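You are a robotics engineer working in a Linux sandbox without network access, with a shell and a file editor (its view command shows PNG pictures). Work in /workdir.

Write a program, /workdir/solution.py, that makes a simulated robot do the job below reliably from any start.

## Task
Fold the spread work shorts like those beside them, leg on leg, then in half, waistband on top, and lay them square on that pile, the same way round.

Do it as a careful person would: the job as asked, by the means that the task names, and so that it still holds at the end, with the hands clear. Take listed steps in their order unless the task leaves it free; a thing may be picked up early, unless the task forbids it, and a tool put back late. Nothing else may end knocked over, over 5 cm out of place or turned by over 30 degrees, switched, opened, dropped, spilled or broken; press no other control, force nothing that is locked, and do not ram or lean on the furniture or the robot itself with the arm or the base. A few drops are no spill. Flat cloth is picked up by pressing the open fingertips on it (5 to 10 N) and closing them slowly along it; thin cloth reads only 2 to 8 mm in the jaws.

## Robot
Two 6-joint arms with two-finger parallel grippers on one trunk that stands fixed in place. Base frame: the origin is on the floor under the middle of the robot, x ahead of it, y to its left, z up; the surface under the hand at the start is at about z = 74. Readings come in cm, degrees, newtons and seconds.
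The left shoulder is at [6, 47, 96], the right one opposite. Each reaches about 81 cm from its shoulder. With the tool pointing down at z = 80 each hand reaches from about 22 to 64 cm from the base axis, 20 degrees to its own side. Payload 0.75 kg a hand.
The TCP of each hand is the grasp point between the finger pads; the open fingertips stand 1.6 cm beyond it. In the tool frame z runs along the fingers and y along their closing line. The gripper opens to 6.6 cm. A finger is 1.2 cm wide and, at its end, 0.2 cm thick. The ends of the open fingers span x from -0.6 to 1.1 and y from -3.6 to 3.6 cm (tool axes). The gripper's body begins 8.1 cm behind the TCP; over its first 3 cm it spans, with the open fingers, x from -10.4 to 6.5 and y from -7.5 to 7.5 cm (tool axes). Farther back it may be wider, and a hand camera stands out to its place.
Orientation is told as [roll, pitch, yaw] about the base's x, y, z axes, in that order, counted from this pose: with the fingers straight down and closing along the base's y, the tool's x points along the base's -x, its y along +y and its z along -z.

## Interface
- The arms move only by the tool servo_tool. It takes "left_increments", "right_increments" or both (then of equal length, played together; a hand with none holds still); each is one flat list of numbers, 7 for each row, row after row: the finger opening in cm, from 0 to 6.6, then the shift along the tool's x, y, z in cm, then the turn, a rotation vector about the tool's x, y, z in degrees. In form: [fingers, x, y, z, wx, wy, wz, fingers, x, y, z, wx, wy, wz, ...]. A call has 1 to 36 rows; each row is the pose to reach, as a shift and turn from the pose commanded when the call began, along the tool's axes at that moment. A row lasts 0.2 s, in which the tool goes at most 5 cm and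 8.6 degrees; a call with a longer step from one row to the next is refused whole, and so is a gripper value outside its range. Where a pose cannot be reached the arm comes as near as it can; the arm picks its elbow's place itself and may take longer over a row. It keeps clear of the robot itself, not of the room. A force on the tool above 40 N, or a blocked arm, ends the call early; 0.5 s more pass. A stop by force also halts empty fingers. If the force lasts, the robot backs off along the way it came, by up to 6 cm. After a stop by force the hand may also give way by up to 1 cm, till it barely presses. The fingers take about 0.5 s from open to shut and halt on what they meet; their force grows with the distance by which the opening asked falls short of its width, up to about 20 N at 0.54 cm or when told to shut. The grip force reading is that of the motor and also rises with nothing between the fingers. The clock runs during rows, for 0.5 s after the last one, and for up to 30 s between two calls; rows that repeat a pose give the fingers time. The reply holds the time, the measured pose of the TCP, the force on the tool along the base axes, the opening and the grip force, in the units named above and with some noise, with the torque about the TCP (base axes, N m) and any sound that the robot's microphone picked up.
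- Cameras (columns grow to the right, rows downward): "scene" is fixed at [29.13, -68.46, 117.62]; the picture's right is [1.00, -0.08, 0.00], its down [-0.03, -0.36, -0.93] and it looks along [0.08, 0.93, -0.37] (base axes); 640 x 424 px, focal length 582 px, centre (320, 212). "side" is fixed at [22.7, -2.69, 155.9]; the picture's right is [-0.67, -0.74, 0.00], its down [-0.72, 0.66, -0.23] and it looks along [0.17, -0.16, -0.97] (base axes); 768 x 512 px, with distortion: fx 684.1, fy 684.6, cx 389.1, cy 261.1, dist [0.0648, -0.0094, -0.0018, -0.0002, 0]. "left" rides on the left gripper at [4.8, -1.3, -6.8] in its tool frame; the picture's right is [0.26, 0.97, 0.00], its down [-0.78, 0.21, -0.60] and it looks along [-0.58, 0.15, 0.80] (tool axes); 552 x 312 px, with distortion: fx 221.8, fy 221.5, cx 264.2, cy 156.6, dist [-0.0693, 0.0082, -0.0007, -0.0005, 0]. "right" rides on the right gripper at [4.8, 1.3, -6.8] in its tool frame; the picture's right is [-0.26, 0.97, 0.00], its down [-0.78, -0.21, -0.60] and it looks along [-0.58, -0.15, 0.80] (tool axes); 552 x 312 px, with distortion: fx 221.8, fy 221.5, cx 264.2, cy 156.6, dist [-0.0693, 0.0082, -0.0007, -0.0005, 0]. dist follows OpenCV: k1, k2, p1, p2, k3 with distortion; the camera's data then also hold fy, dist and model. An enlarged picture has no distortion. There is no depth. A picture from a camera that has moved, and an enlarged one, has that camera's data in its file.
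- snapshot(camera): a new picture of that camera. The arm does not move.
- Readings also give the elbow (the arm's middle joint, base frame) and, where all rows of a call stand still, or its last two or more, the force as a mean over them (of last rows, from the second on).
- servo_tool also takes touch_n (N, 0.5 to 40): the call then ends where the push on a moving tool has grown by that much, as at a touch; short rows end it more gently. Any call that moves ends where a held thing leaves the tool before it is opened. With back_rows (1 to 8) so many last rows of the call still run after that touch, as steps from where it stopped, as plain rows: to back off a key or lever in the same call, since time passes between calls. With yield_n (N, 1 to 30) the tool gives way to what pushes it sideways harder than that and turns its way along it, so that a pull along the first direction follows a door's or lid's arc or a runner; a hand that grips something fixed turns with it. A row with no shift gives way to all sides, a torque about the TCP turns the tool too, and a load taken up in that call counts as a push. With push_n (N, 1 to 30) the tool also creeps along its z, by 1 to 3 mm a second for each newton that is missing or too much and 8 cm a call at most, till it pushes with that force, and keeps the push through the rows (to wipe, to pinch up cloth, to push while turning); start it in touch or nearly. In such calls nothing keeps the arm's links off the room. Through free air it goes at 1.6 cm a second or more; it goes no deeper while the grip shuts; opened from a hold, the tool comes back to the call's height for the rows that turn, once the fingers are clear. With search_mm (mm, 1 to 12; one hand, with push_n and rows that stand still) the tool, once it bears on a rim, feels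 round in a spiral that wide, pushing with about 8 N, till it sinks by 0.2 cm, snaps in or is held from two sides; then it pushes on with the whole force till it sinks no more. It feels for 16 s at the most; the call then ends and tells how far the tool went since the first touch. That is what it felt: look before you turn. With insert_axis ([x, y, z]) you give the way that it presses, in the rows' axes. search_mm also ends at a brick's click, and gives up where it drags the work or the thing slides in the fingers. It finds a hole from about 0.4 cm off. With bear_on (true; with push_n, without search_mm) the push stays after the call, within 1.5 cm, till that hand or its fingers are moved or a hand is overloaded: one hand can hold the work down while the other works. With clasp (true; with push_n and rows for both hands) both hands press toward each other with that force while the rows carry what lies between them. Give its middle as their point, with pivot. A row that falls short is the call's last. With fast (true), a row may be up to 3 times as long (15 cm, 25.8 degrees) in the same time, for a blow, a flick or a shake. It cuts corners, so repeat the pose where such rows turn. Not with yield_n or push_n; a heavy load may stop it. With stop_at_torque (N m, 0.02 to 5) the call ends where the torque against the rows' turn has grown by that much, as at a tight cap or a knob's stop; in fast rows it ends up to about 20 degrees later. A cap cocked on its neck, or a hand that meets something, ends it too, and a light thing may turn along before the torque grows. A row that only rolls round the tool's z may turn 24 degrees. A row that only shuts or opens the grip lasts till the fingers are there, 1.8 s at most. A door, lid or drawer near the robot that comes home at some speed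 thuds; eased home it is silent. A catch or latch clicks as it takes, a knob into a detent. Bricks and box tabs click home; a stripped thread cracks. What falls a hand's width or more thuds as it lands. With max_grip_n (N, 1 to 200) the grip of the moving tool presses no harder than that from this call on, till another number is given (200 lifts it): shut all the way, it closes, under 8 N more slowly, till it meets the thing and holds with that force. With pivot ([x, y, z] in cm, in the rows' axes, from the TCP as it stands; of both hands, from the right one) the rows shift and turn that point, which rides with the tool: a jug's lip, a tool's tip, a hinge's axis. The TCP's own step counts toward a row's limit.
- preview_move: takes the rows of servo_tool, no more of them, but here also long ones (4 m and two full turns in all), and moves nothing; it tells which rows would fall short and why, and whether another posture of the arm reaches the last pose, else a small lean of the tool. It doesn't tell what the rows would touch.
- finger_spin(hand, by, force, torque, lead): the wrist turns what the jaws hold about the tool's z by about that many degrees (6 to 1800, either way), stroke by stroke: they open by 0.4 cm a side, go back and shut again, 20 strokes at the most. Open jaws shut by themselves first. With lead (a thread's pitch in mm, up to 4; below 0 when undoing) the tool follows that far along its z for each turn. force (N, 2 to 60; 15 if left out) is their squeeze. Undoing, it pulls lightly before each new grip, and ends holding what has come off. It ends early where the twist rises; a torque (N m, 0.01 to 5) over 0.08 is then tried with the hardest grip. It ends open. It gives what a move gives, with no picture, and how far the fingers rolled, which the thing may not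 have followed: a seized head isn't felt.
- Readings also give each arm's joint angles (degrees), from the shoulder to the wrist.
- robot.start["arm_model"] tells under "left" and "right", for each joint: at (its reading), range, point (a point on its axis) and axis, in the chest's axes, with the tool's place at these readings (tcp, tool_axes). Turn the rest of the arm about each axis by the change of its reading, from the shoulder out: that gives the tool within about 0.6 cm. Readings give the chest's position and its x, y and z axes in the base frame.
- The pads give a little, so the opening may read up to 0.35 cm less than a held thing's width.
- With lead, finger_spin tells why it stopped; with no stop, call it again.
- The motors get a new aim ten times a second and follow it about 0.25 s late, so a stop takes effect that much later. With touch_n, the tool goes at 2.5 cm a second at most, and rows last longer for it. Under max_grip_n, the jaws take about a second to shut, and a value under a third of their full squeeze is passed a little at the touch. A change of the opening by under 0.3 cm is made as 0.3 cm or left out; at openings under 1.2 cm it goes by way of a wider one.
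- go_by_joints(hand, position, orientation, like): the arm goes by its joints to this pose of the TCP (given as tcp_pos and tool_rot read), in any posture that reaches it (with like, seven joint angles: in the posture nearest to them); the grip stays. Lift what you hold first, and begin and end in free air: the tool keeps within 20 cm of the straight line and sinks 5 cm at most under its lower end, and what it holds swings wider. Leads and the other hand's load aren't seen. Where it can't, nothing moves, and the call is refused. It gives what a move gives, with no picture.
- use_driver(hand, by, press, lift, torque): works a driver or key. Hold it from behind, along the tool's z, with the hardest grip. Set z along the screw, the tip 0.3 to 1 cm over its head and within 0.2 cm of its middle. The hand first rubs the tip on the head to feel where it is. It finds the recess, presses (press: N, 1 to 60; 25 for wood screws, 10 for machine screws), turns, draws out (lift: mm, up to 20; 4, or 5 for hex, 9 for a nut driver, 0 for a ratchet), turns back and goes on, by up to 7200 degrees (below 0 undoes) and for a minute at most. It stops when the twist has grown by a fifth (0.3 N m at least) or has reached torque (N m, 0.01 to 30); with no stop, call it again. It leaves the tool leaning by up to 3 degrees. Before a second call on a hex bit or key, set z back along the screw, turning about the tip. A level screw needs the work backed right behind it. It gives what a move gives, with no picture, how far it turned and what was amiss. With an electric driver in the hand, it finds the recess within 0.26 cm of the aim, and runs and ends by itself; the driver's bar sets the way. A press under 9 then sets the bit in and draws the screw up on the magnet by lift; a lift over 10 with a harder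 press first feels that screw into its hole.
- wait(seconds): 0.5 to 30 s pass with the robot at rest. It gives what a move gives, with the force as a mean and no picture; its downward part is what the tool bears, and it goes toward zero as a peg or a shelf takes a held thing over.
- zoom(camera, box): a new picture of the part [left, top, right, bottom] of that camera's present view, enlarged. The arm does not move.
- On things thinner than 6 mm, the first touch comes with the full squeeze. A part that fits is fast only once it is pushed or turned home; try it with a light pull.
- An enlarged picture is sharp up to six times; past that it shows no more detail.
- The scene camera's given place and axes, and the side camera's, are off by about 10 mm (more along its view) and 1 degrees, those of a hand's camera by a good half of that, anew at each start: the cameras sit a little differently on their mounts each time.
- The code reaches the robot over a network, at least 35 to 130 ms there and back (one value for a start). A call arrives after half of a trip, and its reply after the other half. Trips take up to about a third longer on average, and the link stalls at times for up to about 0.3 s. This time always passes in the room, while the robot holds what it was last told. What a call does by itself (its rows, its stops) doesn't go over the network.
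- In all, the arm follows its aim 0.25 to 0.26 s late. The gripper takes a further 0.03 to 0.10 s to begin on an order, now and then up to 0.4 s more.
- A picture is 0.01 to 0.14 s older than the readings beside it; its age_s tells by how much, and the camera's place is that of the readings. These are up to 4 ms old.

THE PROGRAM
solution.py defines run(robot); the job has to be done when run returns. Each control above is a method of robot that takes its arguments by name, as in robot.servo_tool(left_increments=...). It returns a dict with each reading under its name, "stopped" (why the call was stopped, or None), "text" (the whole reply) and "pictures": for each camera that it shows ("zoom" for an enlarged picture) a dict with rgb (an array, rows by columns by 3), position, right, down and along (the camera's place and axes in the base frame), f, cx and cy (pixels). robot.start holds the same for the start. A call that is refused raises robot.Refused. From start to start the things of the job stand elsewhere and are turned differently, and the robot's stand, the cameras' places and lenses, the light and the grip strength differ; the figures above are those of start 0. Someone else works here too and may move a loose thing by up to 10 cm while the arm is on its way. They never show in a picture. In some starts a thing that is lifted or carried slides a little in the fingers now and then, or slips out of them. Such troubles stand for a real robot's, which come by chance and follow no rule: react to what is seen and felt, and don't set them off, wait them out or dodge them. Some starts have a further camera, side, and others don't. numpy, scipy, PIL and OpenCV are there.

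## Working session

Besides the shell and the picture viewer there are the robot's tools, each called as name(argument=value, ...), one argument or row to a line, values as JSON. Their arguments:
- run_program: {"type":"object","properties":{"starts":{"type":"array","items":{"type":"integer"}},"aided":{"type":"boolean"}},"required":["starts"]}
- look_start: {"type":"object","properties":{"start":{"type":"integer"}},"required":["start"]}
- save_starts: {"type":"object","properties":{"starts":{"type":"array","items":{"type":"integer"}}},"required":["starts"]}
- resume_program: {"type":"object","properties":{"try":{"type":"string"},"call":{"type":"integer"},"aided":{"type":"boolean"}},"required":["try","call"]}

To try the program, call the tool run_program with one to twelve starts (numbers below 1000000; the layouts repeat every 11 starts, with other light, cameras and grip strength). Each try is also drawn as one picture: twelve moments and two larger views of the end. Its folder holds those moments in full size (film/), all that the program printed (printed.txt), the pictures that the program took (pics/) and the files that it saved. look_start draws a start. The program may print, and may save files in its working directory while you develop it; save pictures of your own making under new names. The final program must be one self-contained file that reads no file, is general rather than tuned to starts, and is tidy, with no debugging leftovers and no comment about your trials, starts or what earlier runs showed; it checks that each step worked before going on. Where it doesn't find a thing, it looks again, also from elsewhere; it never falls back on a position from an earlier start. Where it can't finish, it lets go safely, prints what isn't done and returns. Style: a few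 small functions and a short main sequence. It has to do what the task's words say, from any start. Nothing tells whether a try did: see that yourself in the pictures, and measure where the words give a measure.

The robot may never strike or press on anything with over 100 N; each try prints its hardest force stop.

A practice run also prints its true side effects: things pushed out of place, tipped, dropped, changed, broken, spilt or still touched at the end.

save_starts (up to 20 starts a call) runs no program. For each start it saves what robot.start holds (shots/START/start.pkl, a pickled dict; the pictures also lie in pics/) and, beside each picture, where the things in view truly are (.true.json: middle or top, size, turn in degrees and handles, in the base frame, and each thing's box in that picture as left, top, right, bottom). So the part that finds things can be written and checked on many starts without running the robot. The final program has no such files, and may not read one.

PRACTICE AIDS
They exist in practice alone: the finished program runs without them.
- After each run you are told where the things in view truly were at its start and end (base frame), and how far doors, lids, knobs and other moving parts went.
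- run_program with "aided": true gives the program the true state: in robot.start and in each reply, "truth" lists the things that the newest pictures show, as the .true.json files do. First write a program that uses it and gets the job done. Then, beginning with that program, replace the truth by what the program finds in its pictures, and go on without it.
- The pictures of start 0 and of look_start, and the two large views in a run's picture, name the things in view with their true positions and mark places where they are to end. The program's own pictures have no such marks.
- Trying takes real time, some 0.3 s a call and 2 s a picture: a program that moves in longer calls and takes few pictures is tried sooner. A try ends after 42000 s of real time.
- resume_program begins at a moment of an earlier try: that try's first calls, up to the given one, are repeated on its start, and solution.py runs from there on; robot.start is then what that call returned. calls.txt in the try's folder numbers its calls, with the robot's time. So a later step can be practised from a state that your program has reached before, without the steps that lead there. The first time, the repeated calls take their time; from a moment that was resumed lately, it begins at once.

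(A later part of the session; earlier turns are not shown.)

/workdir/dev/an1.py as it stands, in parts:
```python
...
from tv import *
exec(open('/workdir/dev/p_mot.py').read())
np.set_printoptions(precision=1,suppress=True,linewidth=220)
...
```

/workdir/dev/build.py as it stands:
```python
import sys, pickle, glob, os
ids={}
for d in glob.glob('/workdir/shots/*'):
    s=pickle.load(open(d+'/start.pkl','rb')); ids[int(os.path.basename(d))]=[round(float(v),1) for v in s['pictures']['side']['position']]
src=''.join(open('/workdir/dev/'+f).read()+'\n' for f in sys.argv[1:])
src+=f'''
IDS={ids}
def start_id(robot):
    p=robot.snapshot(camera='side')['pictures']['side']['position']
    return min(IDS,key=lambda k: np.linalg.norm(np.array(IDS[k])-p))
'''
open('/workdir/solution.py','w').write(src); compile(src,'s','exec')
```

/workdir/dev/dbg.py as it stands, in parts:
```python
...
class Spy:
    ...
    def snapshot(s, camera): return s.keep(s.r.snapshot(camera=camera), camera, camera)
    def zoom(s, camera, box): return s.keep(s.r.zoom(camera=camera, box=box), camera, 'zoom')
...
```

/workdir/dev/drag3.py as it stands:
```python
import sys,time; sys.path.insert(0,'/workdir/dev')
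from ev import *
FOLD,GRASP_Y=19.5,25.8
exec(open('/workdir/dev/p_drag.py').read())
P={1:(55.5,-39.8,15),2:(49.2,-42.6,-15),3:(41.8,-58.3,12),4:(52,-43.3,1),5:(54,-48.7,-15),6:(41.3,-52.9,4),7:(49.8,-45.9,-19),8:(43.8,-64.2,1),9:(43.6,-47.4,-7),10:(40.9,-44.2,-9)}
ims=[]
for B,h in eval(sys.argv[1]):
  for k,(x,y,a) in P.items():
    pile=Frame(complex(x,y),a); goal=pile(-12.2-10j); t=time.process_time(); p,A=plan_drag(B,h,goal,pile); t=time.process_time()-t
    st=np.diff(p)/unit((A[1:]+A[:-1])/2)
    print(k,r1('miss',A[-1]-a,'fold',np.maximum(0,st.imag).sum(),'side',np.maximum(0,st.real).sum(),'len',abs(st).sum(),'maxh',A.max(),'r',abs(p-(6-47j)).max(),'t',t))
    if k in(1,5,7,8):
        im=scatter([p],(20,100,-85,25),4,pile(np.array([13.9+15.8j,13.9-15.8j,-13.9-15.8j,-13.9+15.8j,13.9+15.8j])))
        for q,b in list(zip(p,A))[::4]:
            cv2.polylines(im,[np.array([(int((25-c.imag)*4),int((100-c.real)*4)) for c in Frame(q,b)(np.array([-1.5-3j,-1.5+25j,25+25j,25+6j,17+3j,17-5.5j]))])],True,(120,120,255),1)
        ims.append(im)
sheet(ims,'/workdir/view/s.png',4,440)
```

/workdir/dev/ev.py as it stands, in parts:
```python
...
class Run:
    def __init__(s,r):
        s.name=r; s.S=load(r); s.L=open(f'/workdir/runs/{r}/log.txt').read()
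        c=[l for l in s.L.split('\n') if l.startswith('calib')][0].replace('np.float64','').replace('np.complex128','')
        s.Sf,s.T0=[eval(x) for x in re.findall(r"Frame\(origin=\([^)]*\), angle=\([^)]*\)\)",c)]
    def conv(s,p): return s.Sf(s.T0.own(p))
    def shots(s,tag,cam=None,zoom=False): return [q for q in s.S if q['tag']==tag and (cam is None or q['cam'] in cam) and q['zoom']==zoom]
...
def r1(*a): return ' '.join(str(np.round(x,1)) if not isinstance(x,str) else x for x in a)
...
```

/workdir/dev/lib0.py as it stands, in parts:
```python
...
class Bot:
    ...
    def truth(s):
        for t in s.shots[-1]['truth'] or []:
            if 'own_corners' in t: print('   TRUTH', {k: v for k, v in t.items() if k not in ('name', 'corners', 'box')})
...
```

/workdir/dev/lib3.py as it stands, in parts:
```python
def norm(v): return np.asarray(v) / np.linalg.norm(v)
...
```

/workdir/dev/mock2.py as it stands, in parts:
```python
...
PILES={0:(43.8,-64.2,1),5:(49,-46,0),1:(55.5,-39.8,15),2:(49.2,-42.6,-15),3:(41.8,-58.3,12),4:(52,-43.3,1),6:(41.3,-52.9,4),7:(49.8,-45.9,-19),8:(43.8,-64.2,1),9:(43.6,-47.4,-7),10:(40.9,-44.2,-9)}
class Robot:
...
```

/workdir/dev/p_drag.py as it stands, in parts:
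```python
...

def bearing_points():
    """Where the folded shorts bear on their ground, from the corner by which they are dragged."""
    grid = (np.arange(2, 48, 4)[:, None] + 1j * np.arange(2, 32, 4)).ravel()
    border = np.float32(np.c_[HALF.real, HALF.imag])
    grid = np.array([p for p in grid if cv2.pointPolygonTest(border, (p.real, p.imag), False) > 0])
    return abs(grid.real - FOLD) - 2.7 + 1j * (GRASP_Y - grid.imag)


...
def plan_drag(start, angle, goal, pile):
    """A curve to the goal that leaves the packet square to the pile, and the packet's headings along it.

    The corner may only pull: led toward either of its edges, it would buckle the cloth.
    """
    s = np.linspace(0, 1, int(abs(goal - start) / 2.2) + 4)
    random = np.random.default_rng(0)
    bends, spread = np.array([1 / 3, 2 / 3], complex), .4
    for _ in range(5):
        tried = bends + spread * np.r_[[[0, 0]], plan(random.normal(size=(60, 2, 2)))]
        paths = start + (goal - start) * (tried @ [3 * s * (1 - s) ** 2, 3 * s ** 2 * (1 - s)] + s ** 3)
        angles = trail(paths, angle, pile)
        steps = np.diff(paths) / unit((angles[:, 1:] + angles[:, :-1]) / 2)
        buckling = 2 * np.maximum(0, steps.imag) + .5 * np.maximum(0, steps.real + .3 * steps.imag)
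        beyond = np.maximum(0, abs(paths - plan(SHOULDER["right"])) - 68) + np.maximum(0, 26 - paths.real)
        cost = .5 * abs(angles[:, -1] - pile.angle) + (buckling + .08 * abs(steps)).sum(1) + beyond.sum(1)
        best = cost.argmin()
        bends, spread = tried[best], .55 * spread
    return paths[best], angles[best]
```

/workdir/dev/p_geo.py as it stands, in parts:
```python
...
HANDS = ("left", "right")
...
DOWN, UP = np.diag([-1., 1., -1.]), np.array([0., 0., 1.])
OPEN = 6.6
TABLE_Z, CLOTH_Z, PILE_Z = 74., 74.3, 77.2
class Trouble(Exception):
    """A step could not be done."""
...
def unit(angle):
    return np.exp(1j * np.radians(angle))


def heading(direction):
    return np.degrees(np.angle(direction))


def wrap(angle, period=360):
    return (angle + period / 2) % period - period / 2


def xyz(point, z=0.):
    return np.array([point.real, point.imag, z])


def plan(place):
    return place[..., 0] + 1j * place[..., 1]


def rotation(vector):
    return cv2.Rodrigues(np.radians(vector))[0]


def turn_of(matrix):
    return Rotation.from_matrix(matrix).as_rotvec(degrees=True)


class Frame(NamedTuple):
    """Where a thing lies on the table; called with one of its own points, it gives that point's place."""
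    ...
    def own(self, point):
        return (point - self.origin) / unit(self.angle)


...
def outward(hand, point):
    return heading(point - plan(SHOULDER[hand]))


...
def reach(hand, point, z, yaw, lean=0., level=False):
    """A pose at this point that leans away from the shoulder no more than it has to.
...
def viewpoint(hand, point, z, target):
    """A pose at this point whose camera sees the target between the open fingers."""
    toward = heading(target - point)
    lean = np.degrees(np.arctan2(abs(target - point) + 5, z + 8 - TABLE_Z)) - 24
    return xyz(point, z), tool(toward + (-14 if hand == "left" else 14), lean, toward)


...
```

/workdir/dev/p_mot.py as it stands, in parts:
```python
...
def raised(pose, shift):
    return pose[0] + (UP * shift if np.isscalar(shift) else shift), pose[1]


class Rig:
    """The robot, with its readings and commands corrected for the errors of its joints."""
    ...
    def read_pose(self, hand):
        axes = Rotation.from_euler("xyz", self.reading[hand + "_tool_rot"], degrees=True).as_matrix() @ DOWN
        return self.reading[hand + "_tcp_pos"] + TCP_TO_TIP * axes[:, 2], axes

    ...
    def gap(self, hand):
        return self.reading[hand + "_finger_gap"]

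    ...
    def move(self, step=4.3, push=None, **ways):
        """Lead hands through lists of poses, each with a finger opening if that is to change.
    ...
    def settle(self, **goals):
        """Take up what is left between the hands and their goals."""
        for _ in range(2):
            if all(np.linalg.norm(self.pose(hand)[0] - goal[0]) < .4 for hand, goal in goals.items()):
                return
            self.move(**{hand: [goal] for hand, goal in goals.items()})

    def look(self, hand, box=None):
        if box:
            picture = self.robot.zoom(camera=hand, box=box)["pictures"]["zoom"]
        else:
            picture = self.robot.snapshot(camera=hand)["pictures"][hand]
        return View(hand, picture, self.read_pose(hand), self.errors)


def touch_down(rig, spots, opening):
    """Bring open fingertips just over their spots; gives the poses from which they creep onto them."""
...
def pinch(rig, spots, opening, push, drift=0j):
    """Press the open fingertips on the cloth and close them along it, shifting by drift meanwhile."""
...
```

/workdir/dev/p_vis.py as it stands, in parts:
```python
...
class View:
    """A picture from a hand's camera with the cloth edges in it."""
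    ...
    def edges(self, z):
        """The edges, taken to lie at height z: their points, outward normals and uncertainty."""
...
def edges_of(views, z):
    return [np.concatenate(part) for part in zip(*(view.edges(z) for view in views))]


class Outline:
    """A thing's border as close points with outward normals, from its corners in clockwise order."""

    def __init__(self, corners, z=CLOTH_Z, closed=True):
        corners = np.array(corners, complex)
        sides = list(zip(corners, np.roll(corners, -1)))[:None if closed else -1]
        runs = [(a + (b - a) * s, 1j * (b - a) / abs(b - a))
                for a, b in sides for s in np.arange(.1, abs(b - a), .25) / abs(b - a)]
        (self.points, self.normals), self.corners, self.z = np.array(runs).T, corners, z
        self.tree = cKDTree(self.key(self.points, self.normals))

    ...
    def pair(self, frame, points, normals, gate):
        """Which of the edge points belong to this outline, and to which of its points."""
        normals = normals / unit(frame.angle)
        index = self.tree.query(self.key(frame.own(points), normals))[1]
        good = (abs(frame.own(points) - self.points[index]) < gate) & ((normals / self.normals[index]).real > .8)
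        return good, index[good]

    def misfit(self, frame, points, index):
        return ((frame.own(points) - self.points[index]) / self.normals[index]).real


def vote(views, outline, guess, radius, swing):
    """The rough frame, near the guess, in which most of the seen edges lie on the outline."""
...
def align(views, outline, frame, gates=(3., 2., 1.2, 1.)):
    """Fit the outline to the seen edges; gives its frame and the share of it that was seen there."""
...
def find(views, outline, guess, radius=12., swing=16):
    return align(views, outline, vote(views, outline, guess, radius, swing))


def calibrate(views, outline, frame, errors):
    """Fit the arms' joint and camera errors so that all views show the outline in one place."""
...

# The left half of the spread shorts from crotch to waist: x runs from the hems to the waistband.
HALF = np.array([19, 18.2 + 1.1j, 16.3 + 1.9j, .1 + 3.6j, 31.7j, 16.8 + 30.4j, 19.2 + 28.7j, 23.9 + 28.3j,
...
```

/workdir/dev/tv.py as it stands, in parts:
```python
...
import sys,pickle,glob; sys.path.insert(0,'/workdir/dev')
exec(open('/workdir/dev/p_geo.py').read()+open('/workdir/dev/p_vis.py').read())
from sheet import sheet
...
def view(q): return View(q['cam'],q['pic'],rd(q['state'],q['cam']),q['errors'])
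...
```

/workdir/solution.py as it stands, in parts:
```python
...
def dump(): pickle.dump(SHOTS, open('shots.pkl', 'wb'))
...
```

View /workdir/view/s.png

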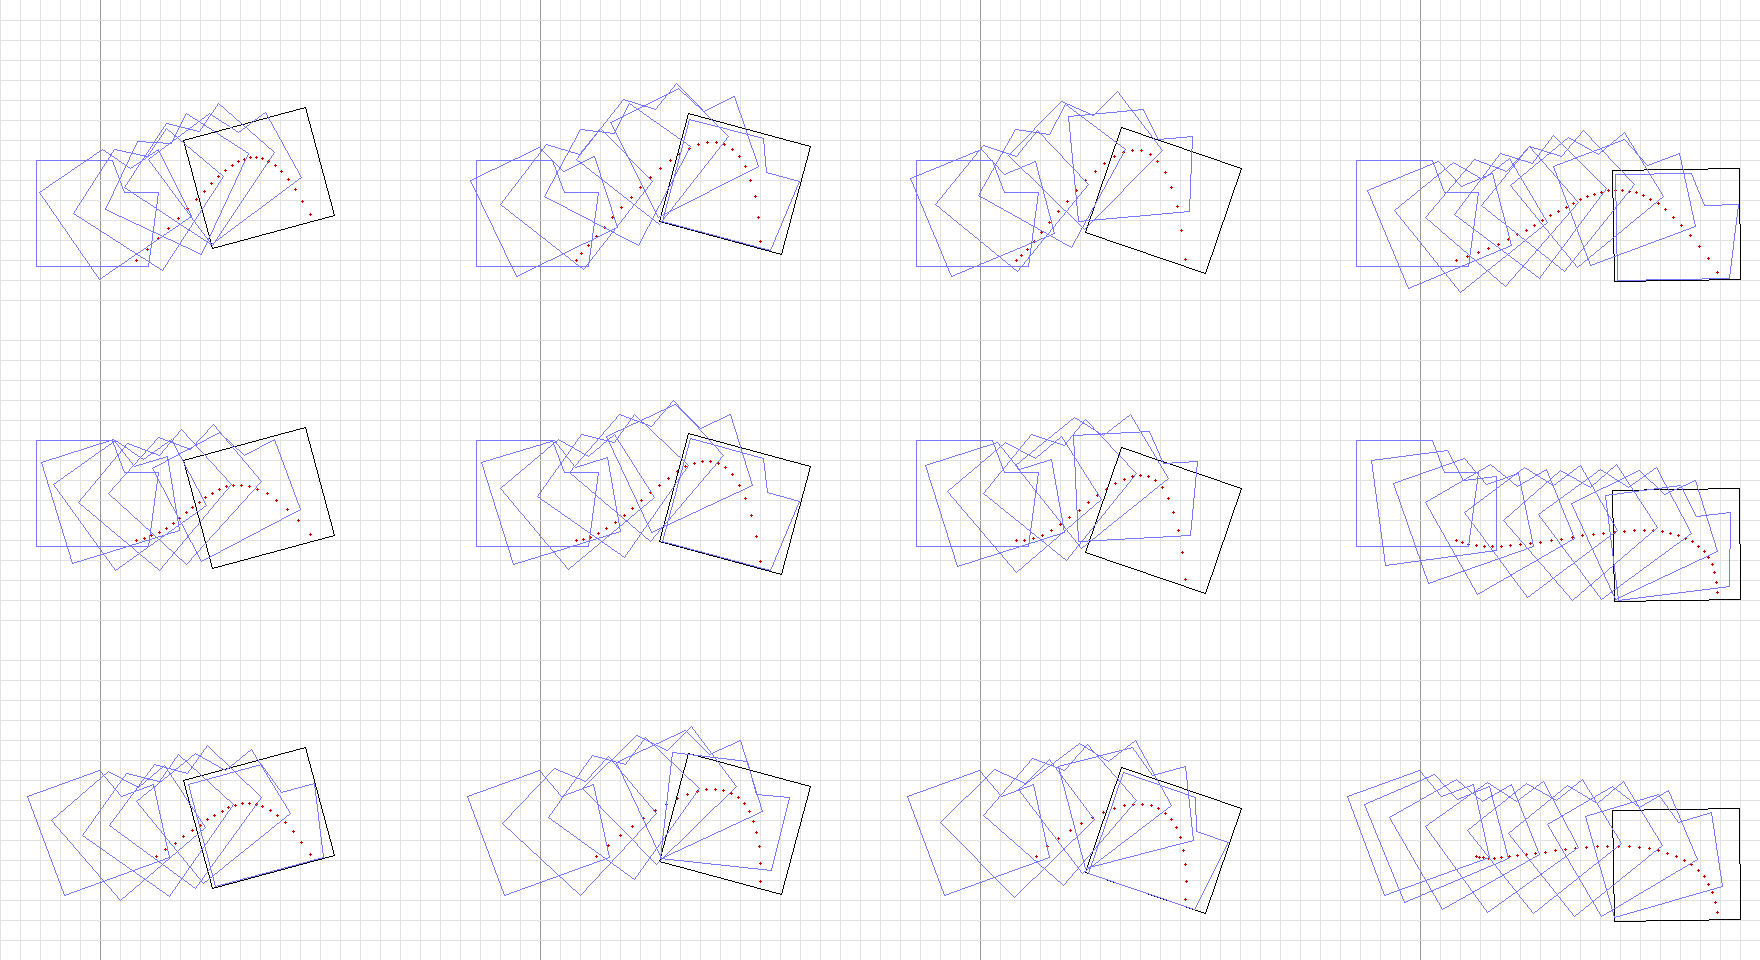

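```bash
cd /workdir && python3 - <<'EOF'
import re
p='dev/p_vis.py'; s=open(p).read()
i=s.index('# The left half of the spread shorts')
s=s[:i]+'''def excess(views, outline, frame):
    """How far cloth is seen to stick out beyond the outline."""
    points, _, doubt = edges_of(views, outline.z)
    border = np.float32(np.c_[outline.corners.real, outline.corners.imag])
    beyond = np.array([-cv2.pointPolygonTest(border, (p.real, p.imag), True) for p in frame.own(points[doubt < .8])])
    return np.percentile(np.r_[0, beyond[beyond < 12]], 97)


# The left half of the spread shorts from crotch to waist: x runs from the hems to the waistband.
HALF = np.array([19, 18.2 + 1.1j, 16.3 + 1.9j, .1 + 3.6j, 31.7j, 16.8 + 30.4j, 19.2 + 28.7j, 23.9 + 28.3j,
                 29.8 + 26.7j, 35.5 + 24.5j, 40 + 22.3j, 43.8 + 20.1j, 48 + 19.7j, 47.8])
HEM, WAIST = HALF[4], HALF[12]
SPREAD = Outline("the spread shorts", np.r_[HALF, HALF[-2:0:-1].conj()])
LOWER_LEG = Outline("the right leg", HALF[:0:-1].conj(), closed=False)
LOOSE_LEG = Outline("the hem of the left leg", HALF[3:9], closed=False)
LEG_ON_LEG = Outline("the shorts folded leg on leg", HALF[::-1].conj())
# The folded shorts about the corner in which their centre fold meets the waistband.
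PACKET = Outline("the folded shorts", [-22 - .7j, -12, 0, -17j], 74.8, closed=False)
# The top of the pile about its middle, with the waistband toward x.
PILE = Outline("the pile", [13.3 + 15.1j, 13 - 3.8j, 8.9 - 4.1j, 5.9 - 5.9j, 5.9 - 13.3j, 4.6 - 13.9j, 4.2 - 15.2j,
                            -6.8 - 14.3j, -11.4 - 13.4j, -13.8 - 12j, -15 - 9.9j, -13.1 + 15.6j, 15.1j], 76.6)
'''
s=s.replace("def __init__(self, corners, z=CLOTH_Z, closed=True):\n        corners = np.array(corners, complex)","def __init__(self, name, corners, z=CLOTH_Z, closed=True):\n        self.name, corners = name, np.array(corners, complex)")
open(p,'w').write(s)
p='dev/p_drag.py'; s=open(p).read()
s=s.replace('''def bearing_points():''','''FOLD, INNER_GRASP, OUTER_GRASP = 19.3, 4.3, 25.8


def bearing_points():''').replace('GRASP_Y','OUTER_GRASP')
s=s.replace('''        buckling = 2 * np.maximum(0, steps.imag) + .5 * np.maximum(0, steps.real + .3 * steps.imag)
''','''        buckling = sum(weight * np.maximum(0, (steps / unit(way)).real) for way, weight in ((90, 2), (112, .5), (17, .5)))
''')
open(p,'w').write(s)
p='dev/p_mot.py'; s=open(p).read()
s=s.replace('''    def look(self, hand, box=None):
        if box:
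            picture = self.robot.zoom(camera=hand, box=box)["pictures"]["zoom"]
        else:
            picture = self.robot.snapshot(camera=hand)["pictures"][hand]
        return View(hand, picture, self.read_pose(hand), self.errors)
''','''    def look(self, hand):
        return View(hand, self.robot.snapshot(camera=hand)["pictures"][hand], self.read_pose(hand), self.errors)
''')
s+='''

def let_go(rig, *hands):
    """Open the fingers where they are and rise clear of the cloth."""
    poses = {hand: rig.pose(hand) for hand in hands}
    rig.move(**{hand: [(*pose, max(3.5, rig.opening[hand]))] * 3 + [(*raised(pose, 3), OPEN), raised(pose, 9)]
                for hand, pose in poses.items()})


def search(rig, outline, guess, least, radius=12., swing=16, **lookouts):
    """Find an outline near the guess from lookouts (point, height, target), and from beside them if need be.

    Gives its frame and the views; least is the share of it that has to be seen.
    """
    for shift in (0, 7, 7j, -7j):
        poses = {hand: viewpoint(hand, point + shift, z + abs(shift) / 2, target)
                 for hand, (point, z, target) in lookouts.items()}
        ways = {hand: [pose] for hand, pose in poses.items() if np.linalg.norm(rig.pose(hand)[0] - pose[0]) > 2}
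        if ways:
            rig.move(**ways)
        views = [rig.look(hand) for hand in lookouts]
        frame, share = find(views, outline, guess, radius, swing)
        if share > least:
            return frame, views
    raise Trouble(f"could not find {outline.name}")
'''
open(p,'w').write(s)
EOF
cat > dev/p_job.py <<'EOF'
# ---------------------------------------------------------------- the job

SURVEY = [(30 + 26j, 112, 46 + 10j), (48 + 40j, 104, 42 + 8j), (28 + 20j, 92, 50 + 16j),
          (54 + 24j, 97, 50 + 2j), (36 + 44j, 96, 52 + 22j)]
WORKPLACE = Frame(22 + 27.5j, 0.)
WATCH = (42 - 20j, 104, 47 + 8j)
EMPTY = .06
NIP, NIP_INSET, NIP_PUSH = 3.2, 1.3, 7
WAIST_AIM, HEM_AIM, ARC = .7 - .3j, 2.2 + 3.1j, (12, 16)
FOLD_PUSH, DRAG_Z, WEAK = 9, 82., 0.


def survey(rig):
    """Look at the spread shorts from many sides, to find them and the errors of both arms."""
    for _ in range(3):
        views = [rig.look(hand) for hand in HANDS]
        for point, z, target in SURVEY:
            rig.move(left=[viewpoint("left", point, z, target)],
                     right=[viewpoint("right", point.conjugate(), z, target.conjugate())])
            views += [rig.look(hand) for hand in HANDS]
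        shorts, agreement = calibrate(views, SPREAD, vote(views, SPREAD, Frame(23, 0), 30, 32), rig.errors)
        if agreement > .88 and align(views, SPREAD, shorts)[1] > .7:
            return shorts
        rig.errors.update({hand: np.zeros(12) for hand in HANDS})
    raise Trouble("could not find the spread shorts")


def find_spread(rig, guess):
    return search(rig, SPREAD, guess, .5, left=(guess(21 + 15j), 100, guess(34 + 9j)), right=WATCH)[0]


def slide_into_reach(rig, shorts):
    """Slide the shorts under the fingertips to where the left hand reaches all their corners."""
    spot = 23.5 + 18j
    for _ in range(4):
        if abs(shorts(24) - WORKPLACE(24)) < 2 and abs(shorts.angle - WORKPLACE.angle) < 3.5:
            return shorts
        tip, axes = touch_down(rig, {"left": reach("left", shorts(spot), TABLE_Z, -60, level=True)}, OPEN)["left"]
        shift, turn = WORKPLACE(spot) - shorts(spot), rotation(UP * (WORKPLACE.angle - shorts.angle))
        rig.move(push=4, step=2.8, left=[(tip, axes)] * 6 + [(tip + xyz(shift + unit(heading(shift))), turn @ axes)])
        rig.move(left=[raised(rig.pose("left"), 8)])
        shorts = find_spread(rig, WORKPLACE)
    raise Trouble("could not slide the shorts into reach")


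def take_corner(rig, corner, inward):
    """Pinch a corner with the left hand and lift it a little; gives the hand's yaw, or None if it is empty."""
    middle = corner + inward * (NIP_INSET + NIP / 2)
    yaw = outward("left", middle)
    yaw += wrap(heading(inward) - 90 - yaw, 180)
    axes = reach("left", corner, TABLE_Z, yaw, level=True)[1]
    pinch(rig, {"left": (xyz(middle, TABLE_Z), axes)}, NIP, NIP_PUSH, inward * NIP / 2)
    rig.move(left=[raised(rig.pose("left"), 3.5)] * 2)
    if rig.gap("left") > EMPTY:
        return yaw
    let_go(rig, "left")


def carry_over(rig, yaw, goal, z, goal_yaw, height, lean=0.):
    """Carry the held corner in an arc to the goal; tells whether it is still held there."""
    start, way = rig.pose("left")[0], []
    for phase in np.linspace(0, np.pi, 15)[1:]:
        s = (1 - np.cos(phase)) / 2
        turned = yaw + (goal_yaw - yaw) * s
        tip, axes = reach("left", plan(start) + (goal - plan(start)) * s,
                          start[2] + (z - start[2]) * s + (height - 1.5) * np.sin(phase), turned)
        way.append((tip, rotation(xyz(1j * unit(turned)) * lean * s) @ axes))
    rig.move(left=way)
    if rig.gap("left") > EMPTY:
        rig.settle(left=way[-1])
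    return rig.gap("left") > EMPTY


def lay_waist_over(rig, shorts):
    """Lay the left corner of the waistband on the right one."""
    inward = -.6 - .8j
    for _ in range(3):
        yaw = take_corner(rig, shorts(WAIST), inward * unit(shorts.angle))
        if yaw is not None:
            shorts = search(rig, LOWER_LEG, shorts, .45, right=WATCH)[0]
            goal = shorts((WAIST + inward * (NIP_INSET + NIP)).conjugate() + WAIST_AIM)
            held = carry_over(rig, yaw, goal, 77.3, -28, ARC[0])
            let_go(rig, "left")
            if held:
                return shorts
        shorts = find_spread(rig, shorts)
    raise Trouble("could not keep hold of the waistband")


def lay_hem_over(rig, shorts):
    """Lay the left hem taut on the right one, and brush the pinched corner out."""
    guess = Frame(shorts(24 + 25j) - HEM * unit(shorts.angle - 47), shorts.angle - 47)
    for _ in range(3):
        leg = search(rig, LOOSE_LEG, guess, .55, swing=24, left=(shorts(14 + 12j), 100, shorts(25 + 12j)))[0]
        yaw = take_corner(rig, leg(HEM), unit(leg.angle - 53))
        if yaw is None:
            continue
        shorts = search(rig, LOWER_LEG, shorts, .45, right=WATCH)[0]
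        if carry_over(rig, yaw, shorts(HEM.conjugate() + HEM_AIM), 76.8, -15, ARC[1], lean=10):
            (tip, axes), out = rig.pose("left"), unit(shorts.angle - 98)
            stroke = [(xyz(plan(tip) + out * way, z), axes) for way, z in ((2.5, 76.2), (5, 75.6), (10, 75.6), (10, 85))]
            rig.move(step=2.7, left=[(tip, axes, OPEN)] * 2 + stroke)
            return shorts
        let_go(rig, "left")
    raise Trouble("could not keep hold of the hem")


def check_leg_on_leg(rig, shorts):
    """Make sure that the legs lie on each other; gives the place of the lower one."""
    seen, views = search(rig, LEG_ON_LEG, shorts, .4, left=(shorts(14 + 6j), 102, shorts(25 - 8j)), right=WATCH)
    if excess(views, LEG_ON_LEG, seen) > 5.5:
        raise Trouble("the legs do not lie on each other")
    return shorts if abs(seen(FOLD - 15j) - shorts(FOLD - 15j)) < 3 else seen


def find_pile(rig):
    pile = search(rig, PILE, Frame(47 - 50j, 0), .45, 26, 32, right=(28 - 48j, 108, 48 - 48j))[0]
    return search(rig, PILE, pile, .65, right=(pile(-9), 106, pile(0)))[0]


def both_hands(point, angle, z, width, level=False):
    """Poses for holding the half fold, the left hand at this point and the right one beside it."""
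    return {"left": reach("left", point, z, angle - 90, 25, level),
            "right": reach("right", point - 1j * width * unit(angle), z, angle + 90, 10, level)}


def move_both(rig, poses, **how):
    return rig.move(**{hand: [pose[hand] for pose in poses] for hand in HANDS}, **how)


def fold_in_half(rig, shorts):
    """Lift the shorts by the line of the half fold and lay them down waistband up; the right hand holds on."""
    inner, width = shorts(FOLD - 1j * INNER_GRASP), OUTER_GRASP - INNER_GRASP
    move_both(rig, [both_hands(inner, shorts.angle, 90, width, True)])
    for attempt in range(3):
        pinch(rig, both_hands(inner, shorts.angle, TABLE_Z + .3, width, True), OPEN, FOLD_PUSH)
        rise = [both_hands(inner + 1.4 * k * unit(shorts.angle), shorts.angle, 75 + 3.2 * k, width + .6) for k in range(10)]
        move_both(rig, rise[1:3])
        if min(map(rig.gap, HANDS)) > (.4, .3, EMPTY)[attempt]:
            break
        move_both(rig, [rise[1], raised_both(rise[0], 1.5)])
        let_go(rig, *HANDS)
    else:
        raise Trouble("could not pinch the half fold")
    end, angle = 38 + 13j, 8.
    hanging = [both_hands(end + 27 * (1 - s) * unit(angle), angle, 77.5 + 25.5 * max(0, 1 - s / .92), width + .6)
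               for s in np.linspace(0, 1, 19)]
    move_both(rig, rise[3:])
    move_both(rig, hanging[:1] * 2, step=3)
    move_both(rig, hanging[1:])
    if min(map(rig.gap, HANDS)) < EMPTY:
        raise Trouble("the shorts slipped out of a hand while being folded in half")
    let_go(rig, "left")
    return angle


def raised_both(poses, height):
    return {hand: raised(pose, height) for hand, pose in poses.items()}


def drag_along(rig, path, angles, heights, lookout):
    """Lead the held corner along the path while the left hand goes to its lookout."""
    (tip, axes), (to_tip, to_axes) = rig.pose("left"), viewpoint("left", *lookout)
    rig.move(right=[reach("right", point, z, angle + 90, 10) for point, angle, z in zip(path, angles, heights)],
             left=[(tip + (to_tip - tip) * s, rotation(turn_of(to_axes @ axes.T) * s) @ axes)
                   for s in np.linspace(0, 1, len(path) + 1)[1:]])
    if rig.gap("right") < EMPTY:
        raise Trouble("the folded shorts slipped out of the hand")


def drag_onto_pile(rig, angle, pile):
    """Draw the folded shorts onto the pile, steering by what the left hand's camera sees."""
    held = Frame(rig.point("right"), angle)
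    packet = search(rig, PACKET, Frame(held(25 + 25j), angle), .5, 5, left=(held(6 + 46j), 104, held(16 + 18j)))[0]
    diagonal = -packet.own(held.origin)
    middle, angle = (diagonal + 1.2 - 5.4j) / 2, packet.angle
    for rest in (36, 21, 10, 0):
        path, angles = plan_drag(rig.point("right"), angle, pile(-middle), pile)
        if not rest:
            path, angles = plan_drag(path[0], angle, pile.origin - middle * unit(angles[-1]), pile)
        ahead = np.r_[np.cumsum(abs(np.diff(path))[::-1])[::-1], 0]
        stop = max(1, np.argmin(abs(ahead - rest)))
        heights = np.interp(ahead, [0, 14], [79.8, DRAG_Z])
        held = Frame(path[stop], angles[stop])
        lookout = (held(15 + 15j) + 28j if rest > 30 else 42 - 5j, 111, held(15 + 15j))
        drag_along(rig, path[1:stop + 1], angles[1:], heights[1:], lookout)
        held = Frame(rig.point("right"), held.angle)
        if rest:
            angle = packet_heading(rig.look("left"), held, diagonal, pile)
    rig.settle(right=reach("right", path[-1], 79.3, angles[-1] + 90, 10))
    let_go(rig, "right")


def packet_heading(view, held, diagonal, pile):
    """How the folded shorts have swung about the held corner, judged by their edges beside the pile."""
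    points, normals, doubt = view.edges(PACKET.z)
    keep = (doubt < .8) & ((abs(pile.own(points).real) > 16) | (abs(pile.own(points).imag) > 18))
    angles, scores = held.angle + np.arange(-20, 20.1, .5), []
    for angle in angles:
        frame = Frame(held.origin + diagonal * unit(angle), angle)
        good, index = PACKET.pair(frame, points[keep], normals[keep], 3)
        scores.append(np.exp(-(PACKET.misfit(frame, points[keep][good], index) / 1.2) ** 2).sum())
    return angles[np.argmax(scores - .01 * (angles - held.angle) ** 2)]


def check_pile(rig, pile):
    seen, views = search(rig, PILE, pile, .3, 6, 8, right=(pile(-9), 106, pile(0)))
    if excess(views, PILE, seen) > 4:
        raise Trouble("the shorts do not lie square on the pile")


def run(robot):
    rig = Rig(robot)
    try:
        shorts = slide_into_reach(rig, survey(rig))
        shorts = lay_hem_over(rig, lay_waist_over(rig, shorts))
        shorts = check_leg_on_leg(rig, shorts)
        pile = find_pile(rig)
        drag_onto_pile(rig, fold_in_half(rig, shorts), pile)
        check_pile(rig, pile)
    except (Trouble, robot.Refused) as trouble:
        print("The job is not done:", trouble)
        let_go(rig, *HANDS)
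EOF
python3 dev/drag3.py "[(41-9j,8)]"; python3 - <<'EOF'
import sys; sys.path.insert(0,'/workdir/dev')
from ev import *
for f in('p_mot','p_drag','p_job'): exec(open(f'/workdir/dev/{f}.py').read())
for s in [7,18,29,51,2,3,4,5,6,8,10]:
    r=Run(f'015_start{s}'); Q=r.shots('pile'); P=r.pile(Q[-1]); out=str(s)
    G,q=find([view(Q[0])],PILE,Frame(47-50j,0),26,32); out+=r1(' pile',q*100,P.own(G.origin),G.angle-P.angle)
    G,q=find([view(Q[1])],PILE,G); out+=r1(' |',q*100,P.own(G.origin),G.angle-P.angle)
    V=[view(x) for x in r.shots('leg on leg',HANDS)]; F,q=find(V,LEG_ON_LEG,WORKPLACE); out+=r1(' | lol',q*100,excess(V,LEG_ON_LEG,F))
    x=r.shots('laid',['left'])[0]; B=plan(tip(x,'right')); K,q=find([view(x)],PACKET,Frame(B+25+25j,0),5); diag=-K.own(B)
    a0=float([l for l in r.L.split('\n') if l.startswith('packet')][0].split()[1]); out+=r1(' | laid',q*100,diag,K.angle-a0)
    Z=[q for q in r.S if q['cam']=='left' and not q['zoom'] and q['tag'].startswith('drag')][::2]; ch=[l.split() for l in r.L.split('\n') if l.startswith('CHECK')]
    out+=' | '+r1(*[packet_heading(view(q),Frame(plan(tip(q,'right')),float(c[5])),diag,G)-float(c[3]) for q,c in zip(Z,ch)])
    V=[view(r.shots('end',['right'])[-1])]; E,q=find(V,PILE,G,6,8); out+=r1(' | end',q*100,excess(V,PILE,E),G.own(E.origin))
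    print(out)
r=Run('015_start1'); print(find([view(r.shots('pile')[0])],PILE,Frame(47-50j,0),26,32))
EOF
```

```text
1 miss -0.1 fold 0.0 side 4.9 len 55.9 maxh 59.6 r 56.6 t 0.1
2 miss 0.0 fold 0.0 side 6.2 len 63.8 maxh 54.1 r 56.3 t 0.1
3 miss -0.0 fold 0.0 side 0.2 len 66.5 maxh 37.7 r 51.7 t 0.1
4 miss -0.1 fold 0.0 side 4.9 len 60.0 maxh 53.8 r 54.9 t 0.1
5 miss 0.0 fold 0.0 side 6.0 len 72.1 maxh 60.3 r 59.6 t 0.1
6 miss 0.1 fold 0.0 side 0.4 len 62.3 maxh 38.4 r 51.7 t 0.1
7 miss 0.2 fold 0.0 side 5.1 len 68.7 maxh 57.0 r 56.9 t 0.1
8 miss -0.1 fold 0.0 side 0.0 len 75.2 maxh 46.7 r 51.7 t 0.1
9 miss 0.2 fold 0.0 side 2.2 len 61.2 maxh 44.9 r 51.7 t 0.1
10 miss 0.1 fold 0.0 side 2.0 len 57.7 maxh 41.2 r 51.7 t 0.1
7 pile 87.1 (0.1-0.7j) 0.0 | 92.5 (0.1+0.2j) 0.2 | lol 82.7 1.6 | laid 102.6 (23.1+26.1j) -1.1 | -1.5 3.6 -3.1 -4.3 | end 56.2 3.0 (-0.2-0.6j)
18 pile 87.1 (-0-0.3j) 0.6 | 94.3 (-0+0.1j) -0.0 | lol 89.5 2.5 | laid 102.6 (25.7+27.6j) -3.0 | -2.6 5.2 -6.8 -8.5 | end 56.2 3.6 (-0.1-0.8j)
29 pile 79.8 (-0.3-0.8j) 0.1 | 92.5 -0.2j -0.5 | lol 82.7 1.2 | laid 102.6 (23.1+25.1j) 0.4 | 0.5 -12.3 -6.8 1.1 | end 47.2 5.2 (0.5-2.8j)
51 pile 87.1 (-0.1-0.4j) 0.6 | 96.1 (-0-0j) -0.2 | lol 81.4 1.6 | laid 102.6 (25.6+25j) -2.2 | -2.1 2.1 -5.8 -4.4 | end 36.3 3.1 (-1-1j)
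2 pile 81.6 (-0.5-0.3j) 0.2 | 94.3 (-0.1+0.2j) 0.2 | lol 80.0 1.8 | laid 102.6 (24.6+26j) -1.5 | -1.2 3.2 -2.3 -5.7 | end 65.3 2.6 (1-0.9j)
3 pile 99.8 (-0.6+0.4j) -0.3 | 92.5 (-0.3+0.1j) 0.2 | lol 81.4 1.3 | laid 102.6 (24.6+24.4j) -3.8 | -8.3 -6.2 -6.6 -6.2 | end 50.8 3.0 (2.1-0.2j)
4 pile 85.3 (-1-0.1j) 0.2 | 94.3 (-0.2+0.2j) 0.0 | lol 75.9 1.9 | laid 102.6 (26.2+23.7j) 3.8 | 5.3 2.6 4.8 3.7 | end 52.6 4.2 (0.1+0j)
5 pile 92.5 (-0.8-0.1j) -0.3 | 96.1 0.1j -0.5 | lol 84.1 1.5 | laid 66.7 (24+33.7j) 135.5 | -170.6 4.7 2.1 1.7 | end 54.4 10.9 (-0-0.1j)
6 pile 94.3 (-0.4+0.1j) 0.2 | 92.5 0.1j 0.3 | lol 82.7 1.9 | laid 102.6 (24.2+24.5j) -0.7 | -0.4 -3.1 -2.8 -2.6 | end 58.0 3.1 (-0.5-0.8j)
8 pile 90.7 (-0.8+0.5j) -0.6 | 94.3 (-0.4+0.2j) -0.3 | lol 89.5 2.3 | laid 102.6 (24.8+26.4j) -3.2 | -4.4 -2.8 -2.6 -4.4 | end 54.4 3.5 (-0.1-0.3j)
10 pile 90.7 (-0.5-0.2j) 0.1 | 94.3 (-0.2+0.1j) -0.0 | lol 67.8 6.6 | laid 82.1 (25.3+28.6j) 3.3 | 3.7 2.2 2.9 3.4 | end 58.0 4.5 (-0.1-1.4j)
(Frame(origin=np.complex128(55.74047367740651-40.48068411002614j), angle=np.float64(14.798945692446155)), 0.6349206349206349)
```

```bash
cd /workdir && cat > dev/dbg2.py <<'EOF'

import pickle, time, sys, traceback
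np.set_printoptions(precision=1, suppress=True, linewidth=200)
LOG = open('log.txt', 'w', buffering=1); SHOTS = []; SPY = []
def fmt(x):
    if isinstance(x, Frame): return f'F({fmt(complex(x.origin))},{x.angle:.1f})'
    if isinstance(x, (complex, float)): return str(np.round(x, 1))
    if isinstance(x, (tuple, list)): return '(' + ' '.join(fmt(y) for y in x if not isinstance(y, list) or not y or not isinstance(y[0], View)) + ')'
    if isinstance(x, np.ndarray): return str(np.round(x, 1)) if x.size < 9 else f'[{fmt(x[0])}..{fmt(x[-1])}]'
    return str(x)
def log(*a): print(*map(fmt, a), file=LOG)
def stage():
    f = sys._getframe(); names = []
    while f: names.append(f.f_code.co_name); f = f.f_back
    return ([n for n in names if n in STAGES] or ['end'])[-1]
STAGES = 'survey slide_into_reach lay_waist_over lay_hem_over check_leg_on_leg find_pile fold_in_half drag_onto_pile check_pile'.split()
class Spy:
    def __init__(s, r): s.r = r; s.start = r.start; s.Refused = r.Refused; s.truth = r.start.get('truth'); s.last = r.start; s.rig = None; s.n = 1; s.conv = None
    def keep(s, r, cam, key):
        s.n += 1; s.truth = r.get('truth'); tag = stage()
        SHOTS.append(dict(tag=tag, cam=cam, zoom=key == 'zoom', pic=r['pictures'][key], state={k: v for k, v in s.last.items() if k not in ('pictures', 'truth')}, truth=s.truth, errors={h: e.copy() for h, e in s.rig.errors.items()}, call=s.n))
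        T = true_shorts(s)
        if T and s.conv and cam in HANDS and key != 'zoom': P = np.array(T['own_corners'] + [T['neck']]); log(f' #{s.n} {tag} {cam}', s.conv(plan(P)), P[:, 2], T['top_z'])
        return r
    def snapshot(s, camera): return s.keep(s.r.snapshot(camera=camera), camera, camera)
    def zoom(s, camera, box): return s.keep(s.r.zoom(camera=camera, box=box), camera, 'zoom')
    def servo_tool(s, **k):
        s.n += 1; t = s.last['t']; s.last = l = s.r.servo_tool(**k); s.rig.reading = l
        extra = [x for x in l['text'].split('\n') if not x.startswith(('left_', 'right_', 't:', 'chest')) and 'joints allow' not in x]
        out = f"  #{s.n} t={l['t']:.1f} ({l['t']-t:.1f})"
        for h in HANDS:
            if h + '_increments' in k: out += f" n={len(k[h+'_increments'])//7} {h[0].upper()} {s.rig.pose(h)[0]} rot={np.round(l[h+'_tool_rot']).astype(int)} F={np.round(l[h+'_ft_force']).astype(int)} gap={l[h+'_finger_gap']}"
        log(out, 'push' if 'push_n' in k else '', str(extra) if extra else ''); return l
def true_shorts(spy):
    T = [t for t in spy.truth or [] if 'own_corners' in t]
    return T[0] if T else None
def traced(name, after=None):
    inner = globals()[name]
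    def outer(*a, **k):
        r = inner(*a, **k); log('>', name, *[x.name for x in a if isinstance(x, Outline)], r)
        if after: after(r)
        return r
    globals()[name] = outer
def _surveyed(S):
    spy = SPY[0]; T = [t for t in spy.start.get('truth') or [] if 'own_corners' in t]
    if not T: return
    C0 = plan(np.array(T[0]['own_corners'])); T0 = Frame(complex((C0[0] + C0[1]) / 2), float(heading(C0[2] + C0[3] - C0[0] - C0[1])))
    spy.conv = lambda p: S(T0.own(p)); print('calib', f'Frame(origin=({complex(S.origin).real}+{complex(S.origin).imag}j), angle=({float(S.angle)}))', f'Frame(origin=({T0.origin.real}+{T0.origin.imag}j), angle=({T0.angle}))', file=LOG)
def _extra(*cams):
    def take(r):
        for c in cams:
            try: SPY[0].snapshot(c)
            except SPY[0].Refused: pass
    return take
_Rig = Rig
def Rig(robot): robot.rig = _Rig(robot); return robot.rig
traced('survey', _surveyed); traced('lay_hem_over', _extra('scene', 'side')); traced('fold_in_half', _extra('scene', 'side')); traced('carry_over', _extra('right'))
for _n in 'calibrate find excess packet_heading plan_drag check_leg_on_leg find_pile'.split(): traced(_n)
_run = run
def run(robot):
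    sid = start_id(robot); log('start', sid, str(VARIANTS.get(sid, ''))); globals().update(VARIANTS.get(sid, {})); spy = Spy(robot); SPY.append(spy)
    def say(*a, **k):
        _print(*a, **k)
        if not k: _print('PRINT', *a, file=LOG)
    import builtins; _print = builtins.print; globals()['print'] = say
    try:
        _run(spy)
        spy.snapshot('right'); T = true_shorts(spy); P = [t for t in spy.truth or [] if 'own_corners' not in t and t['centre'][2] > 75.6]
        if T and P:
            P = Frame(complex(*P[0]['centre'][:2]), P[0]['yaw'] + 90); log('RESULT', P, P.own(plan(np.array(T['own_corners'] + [T['neck']]))), 'rect', P.own(plan(np.array(T['corners']))), 'top', T['top_z'], T['lies_open'])
        spy.zoom('left', [176, 60, 376, 200])
    except Exception: log(traceback.format_exc()); raise
    finally: pickle.dump(SHOTS, open('shots.pkl', 'wb'))
EOF
cat > dev/var.py <<'EOF'
_a = dict(HEM_AIM=1.8 + 2.4j); _b = dict(NIP=4., NIP_PUSH=10, HEM_AIM=2.6 + 3.7j)
VARIANTS = {2: _a, 5: dict(_a, DRAG_Z=83.5), 9: dict(_a, DRAG_Z=81), 4: _b, 6: _b, 29: dict(_b, DRAG_Z=83.5)}
EOF
cat > dev/mk.sh <<'EOF'
cd /workdir && python3 dev/build.py p_geo.py p_vis.py p_mot.py p_drag.py p_job.py var.py dbg2.py
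EOF
cat > dev/mock3.py <<'EOF'
# offline dry run of the motions with vision stubbed
import sys; sys.argv,ids=sys.argv[:1],sys.argv[1:]
exec(open('/workdir/dev/mock2.py').read())
for i in ids:
    r=Robot(int(i)); g=r.g={}; exec(compile(open('/workdir/solution.py').read(),'solution.py','exec'),g); F=g['Frame']
    C=np.array(r.truth[0]['own_corners']); x,y,a=PILES[int(i)%11]
    g['calibrate']=lambda *a:(F(complex(*(C[0]+C[1])[:2]/2),0.),1.); g['align']=lambda v,o,f,*a:(f,1.); g['excess']=lambda *a:0
    g['find']=lambda v,o,f,*k:(F(complex(x,y),a) if o is g['PILE'] else f,1.); g['packet_heading']=lambda v,h,*k:h.angle+2
    class S: tag=''
    r.spy=S; g['run'](r); print(i,'t',round(r.st['t']),'calls',r.n,r.bad)
EOF
sh dev/mk.sh && python3 dev/mock3.py 0 1 2 3 5 7 && cut -c1-170 /tmp/mock/log.txt | grep -v "^ #" | sed -n 9,200p
```

```text
0 t 98 calls 43 []
1 t 93 calls 43 []
2 t 94 calls 43 []
3 t 95 calls 43 []
5 t 93 calls 43 []
7 t 94 calls 43 []
  #19 t=14.4 (2.5) n=10 L [46.  25.  76.2] rot=[  0   0 -60] F=[0 0 0] gap=6.6  ['']
  #20 t=15.1 (0.7) n=1 L [46.  25.  75.4] rot=[  0   0 -60] F=[0 0 0] gap=6.6  ['']
  #21 t=18.4 (3.3) n=14 L [45.5 46.5 74.2] rot=[  0   0 -60] F=[0 0 0] gap=6.6 push ['']
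  #22 t=19.5 (1.1) n=3 L [45.5 46.5 82.2] rot=[  0   0 -60] F=[0 0 0] gap=6.6  ['']
  #23 t=21.4 (1.9) n=7 L [ 43.   42.5 100. ] rot=[  1  -5 -39] F=[0 0 0] gap=6.6 n=7 R [ 42. -20. 104.] rot=[ -4 -17  95] F=[0 0 0] gap=6.6  ['']
  #26 t=24.1 (2.7) n=11 L [68.2 44.9 76.2] rot=[  0 -23 -37] F=[0 0 0] gap=3.2  ['']
  #27 t=24.8 (0.7) n=1 L [68.3 44.9 75.4] rot=[  0 -23 -37] F=[0 0 0] gap=3.2  ['']
  #28 t=28.1 (3.3) n=14 L [67.2 43.7 74.2] rot=[  0 -23 -37] F=[0 0 0] gap=0.7 push ['']
  #29 t=29.2 (1.1) n=3 L [67.2 43.7 77.7] rot=[  0 -23 -37] F=[0 0 0] gap=0.7  ['']
  #31 t=32.9 (3.7) n=16 L [68.  11.1 77.3] rot=[ -2 -42 -27] F=[0 0 0] gap=0.7  ['']
> carry_over True
  #33 t=34.6 (1.7) n=6 L [68.  11.1 86.3] rot=[ -2 -42 -27] F=[0 0 0] gap=6.6  ['']
  #34 t=37.3 (2.7) n=11 L [ 36.   39.5 100. ] rot=[  0  -1 -14] F=[0 0 0] gap=6.6  ['']
  #36 t=39.6 (2.3) n=9 L [45.5 49.6 76.2] rot=[  0   0 -10] F=[0 0 0] gap=3.2  ['']
  #37 t=40.3 (0.7) n=1 L [45.5 49.6 75.4] rot=[  0   0 -10] F=[0 0 0] gap=3.2  ['']
  #38 t=43.6 (3.3) n=14 L [45.2 48.1 74.2] rot=[  0   0 -10] F=[0 0 0] gap=0.7 push ['']
  #39 t=44.7 (1.1) n=3 L [45.2 48.1 77.7] rot=[  0   0 -10] F=[0 0 0] gap=0.7  ['']
  #41 t=49.6 (4.9) n=22 L [24.2 -1.1 76.8] rot=[  0  10 -15] F=[0 0 0] gap=0.7  ['']
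> carry_over True
  #43 t=51.9 (2.3) n=9 L [21.6 -6.8 85.1] rot=[  0  10 -15] F=[0 0 0] gap=6.6  ['']
> lay_hem_over F((22+27.5j),0.0)
  #46 t=54.6 (2.7) n=11 L [ 36.   33.5 102. ] rot=[  2  -8 -66] F=[0 0 0] gap=6.6  ['']
> check_leg_on_leg F((22+27.5j),0.0)
  #49 t=57.3 (2.7) n=11 R [ 28. -48. 108.] rot=[-2 -7 14] F=[0 0 0] gap=6.6  ['']
  #51 t=58.6 (1.3) n=4 R [ 41.3 -43.  106. ] rot=[ 1  5 -5] F=[0 0 0] gap=6.6  ['']
> find_pile F((49.8-45.9j),-19.0)
  #53 t=61.7 (3.1) n=13 L [41.3 23.2 90. ] rot=[  0 -25 -90] F=[0 0 0] gap=6.6 n=13 R [41.3  1.7 90. ] rot=[  0 -13  90] F=[0 0 0] gap=6.6  ['']
  #54 t=63.4 (1.7) n=6 L [41.3 23.2 76.5] rot=[  0 -25 -90] F=[0 0 0] gap=6.6 n=6 R [41.3  1.7 76.5] rot=[  0 -10  90] F=[0 0 0] gap=6.6  ['']
  #55 t=64.1 (0.7) n=1 L [41.3 23.2 75.7] rot=[  0 -25 -90] F=[0 0 0] gap=6.6 n=1 R [41.3  1.7 75.7] rot=[  0 -10  90] F=[0 0 0] gap=6.6  ['']
  #56 t=67.4 (3.3) n=14 L [41.3 23.2 74.2] rot=[  0 -25 -90] F=[0 0 0] gap=0.7 n=14 R [41.3  1.7 74.2] rot=[  0 -10  90] F=[0 0 0] gap=0.7 push ['']
  #57 t=68.7 (1.3) n=4 L [44.1 23.2 81.4] rot=[ 22 -13 -92] F=[0 0 0] gap=0.7 n=4 R [44.1  1.1 81.4] rot=[-6 -8 90] F=[0 0 0] gap=0.7  ['']
  #58 t=70.6 (1.9) n=7 L [ 53.9  23.2 103.8] rot=[ 23 -11 -92] F=[0 0 0] gap=0.7 n=7 R [ 53.9   1.1 103.8] rot=[-33 -29  99] F=[0 0 0] gap=0.7  ['']
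  #59 t=72.5 (1.9) n=7 L [ 64.7  16.8 103. ] rot=[ 31 -20 -88] F=[0 0 0] gap=0.7 n=7 R [ 67.8  -5.1 103. ] rot=[-59 -23 111] F=[0 0 0] gap=0.7  ['']
  #60 t=76.6 (4.1) n=18 L [38.  13.  77.5] rot=[ 15 -20 -85] F=[0 0 0] gap=0.7 n=18 R [41.1 -8.9 77.5] rot=[-8 -6 98] F=[0 0 0] gap=0.7  ['']
  #61 t=78.3 (1.7) n=6 L [38.  13.  86.5] rot=[ 15 -20 -85] F=[0 0 0] gap=6.6  ['']
> fold_in_half 8.0
  #64 t=80.4 (2.1) n=8 L [ 40.6  37.5 104. ] rot=[  5 -18 -77] F=[0 0 0] gap=6.6  ['']
> plan_drag ([(41.1-8.9j)..(34.2-50.9j)] [8.0..-18.8])
  #66 t=83.3 (2.9) n=12 L [ 47.8  20.6 111.2] rot=[   3  -12 -104] F=[0 0 0] gap=6.6 n=12 R [ 59.7 -33.3  82. ] rot=[ -8   7 145] F=[0 0 0] gap=0.7  ['']
> plan_drag ([(59.7-33.3j)..(34.2-50.9j)] [57.2..-18.9])
  #68 t=85.4 (2.1) n=8 L [ 35.5   4.4 111.2] rot=[  3 -12 -63] F=[0 0 0] gap=6.6 n=8 R [ 53.6 -46.4  82. ] rot=[ -9   4 115] F=[0 0 0] gap=0.7  ['']
> plan_drag ([(53.6-46.4j)..(34.2-50.9j)] [27.1..-18.8])
  #70 t=87.1 (1.7) n=6 L [ 36.7   2.7 111.2] rot=[  4 -17 -77] F=[0 0 0] gap=6.6 n=6 R [ 44.4 -52.   81.4] rot=[-10   2  94] F=[0 0 0] gap=0.7  ['']
> plan_drag ([44.4-52.j  42.1-52.1j 40.1-52.j  38.5-51.9j 37.1-51.6j 36. -51.4j 35. -51.1j 34.2-50.9j] [  6.5   0.9  -3.6  -7.3 -10.4 -13.1 -15.3 -17.1])
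> plan_drag ([44.4-52.j  42.1-52.2j 40.2-52.2j 38.6-52.2j 37.3-52.j  36.2-51.8j 35.2-51.6j 34.4-51.4j] [  6.5   1.2  -3.1  -6.7  -9.7 -12.2 -14.4 -16.1])
  #72 t=89.0 (1.9) n=7 L [ 37.    2.2 111.2] rot=[  5 -19 -88] F=[0 0 0] gap=6.6 n=7 R [ 34.4 -51.4  79.8] rot=[-10  -1  74] F=[0 0 0] gap=0.7  ['']
  #73 t=89.7 (0.7) n=1 R [ 34.4 -51.4  79.3] rot=[-10  -1  74] F=[0 0 0] gap=0.7  ['']
  #74 t=91.4 (1.7) n=6 R [ 34.4 -51.4  88.3] rot=[-10  -1  74] F=[0 0 0] gap=6.6  ['']
  #75 t=94.1 (2.7) n=11 R [ 41.3 -43.  106. ] rot=[ 1  5 -5] F=[0 0 0] gap=6.6  ['']
RESULT F((49.8-45.9j),-19.0) [-53.4+71.1j -32.7+11.2j   8.8+38.j   -4.1+75.2j   2.3+56.8j] rect [-32.7+11.2j   8.8+38.j   -4.1+75.2j -53.4+71.1j] top 75.8 1.0
```

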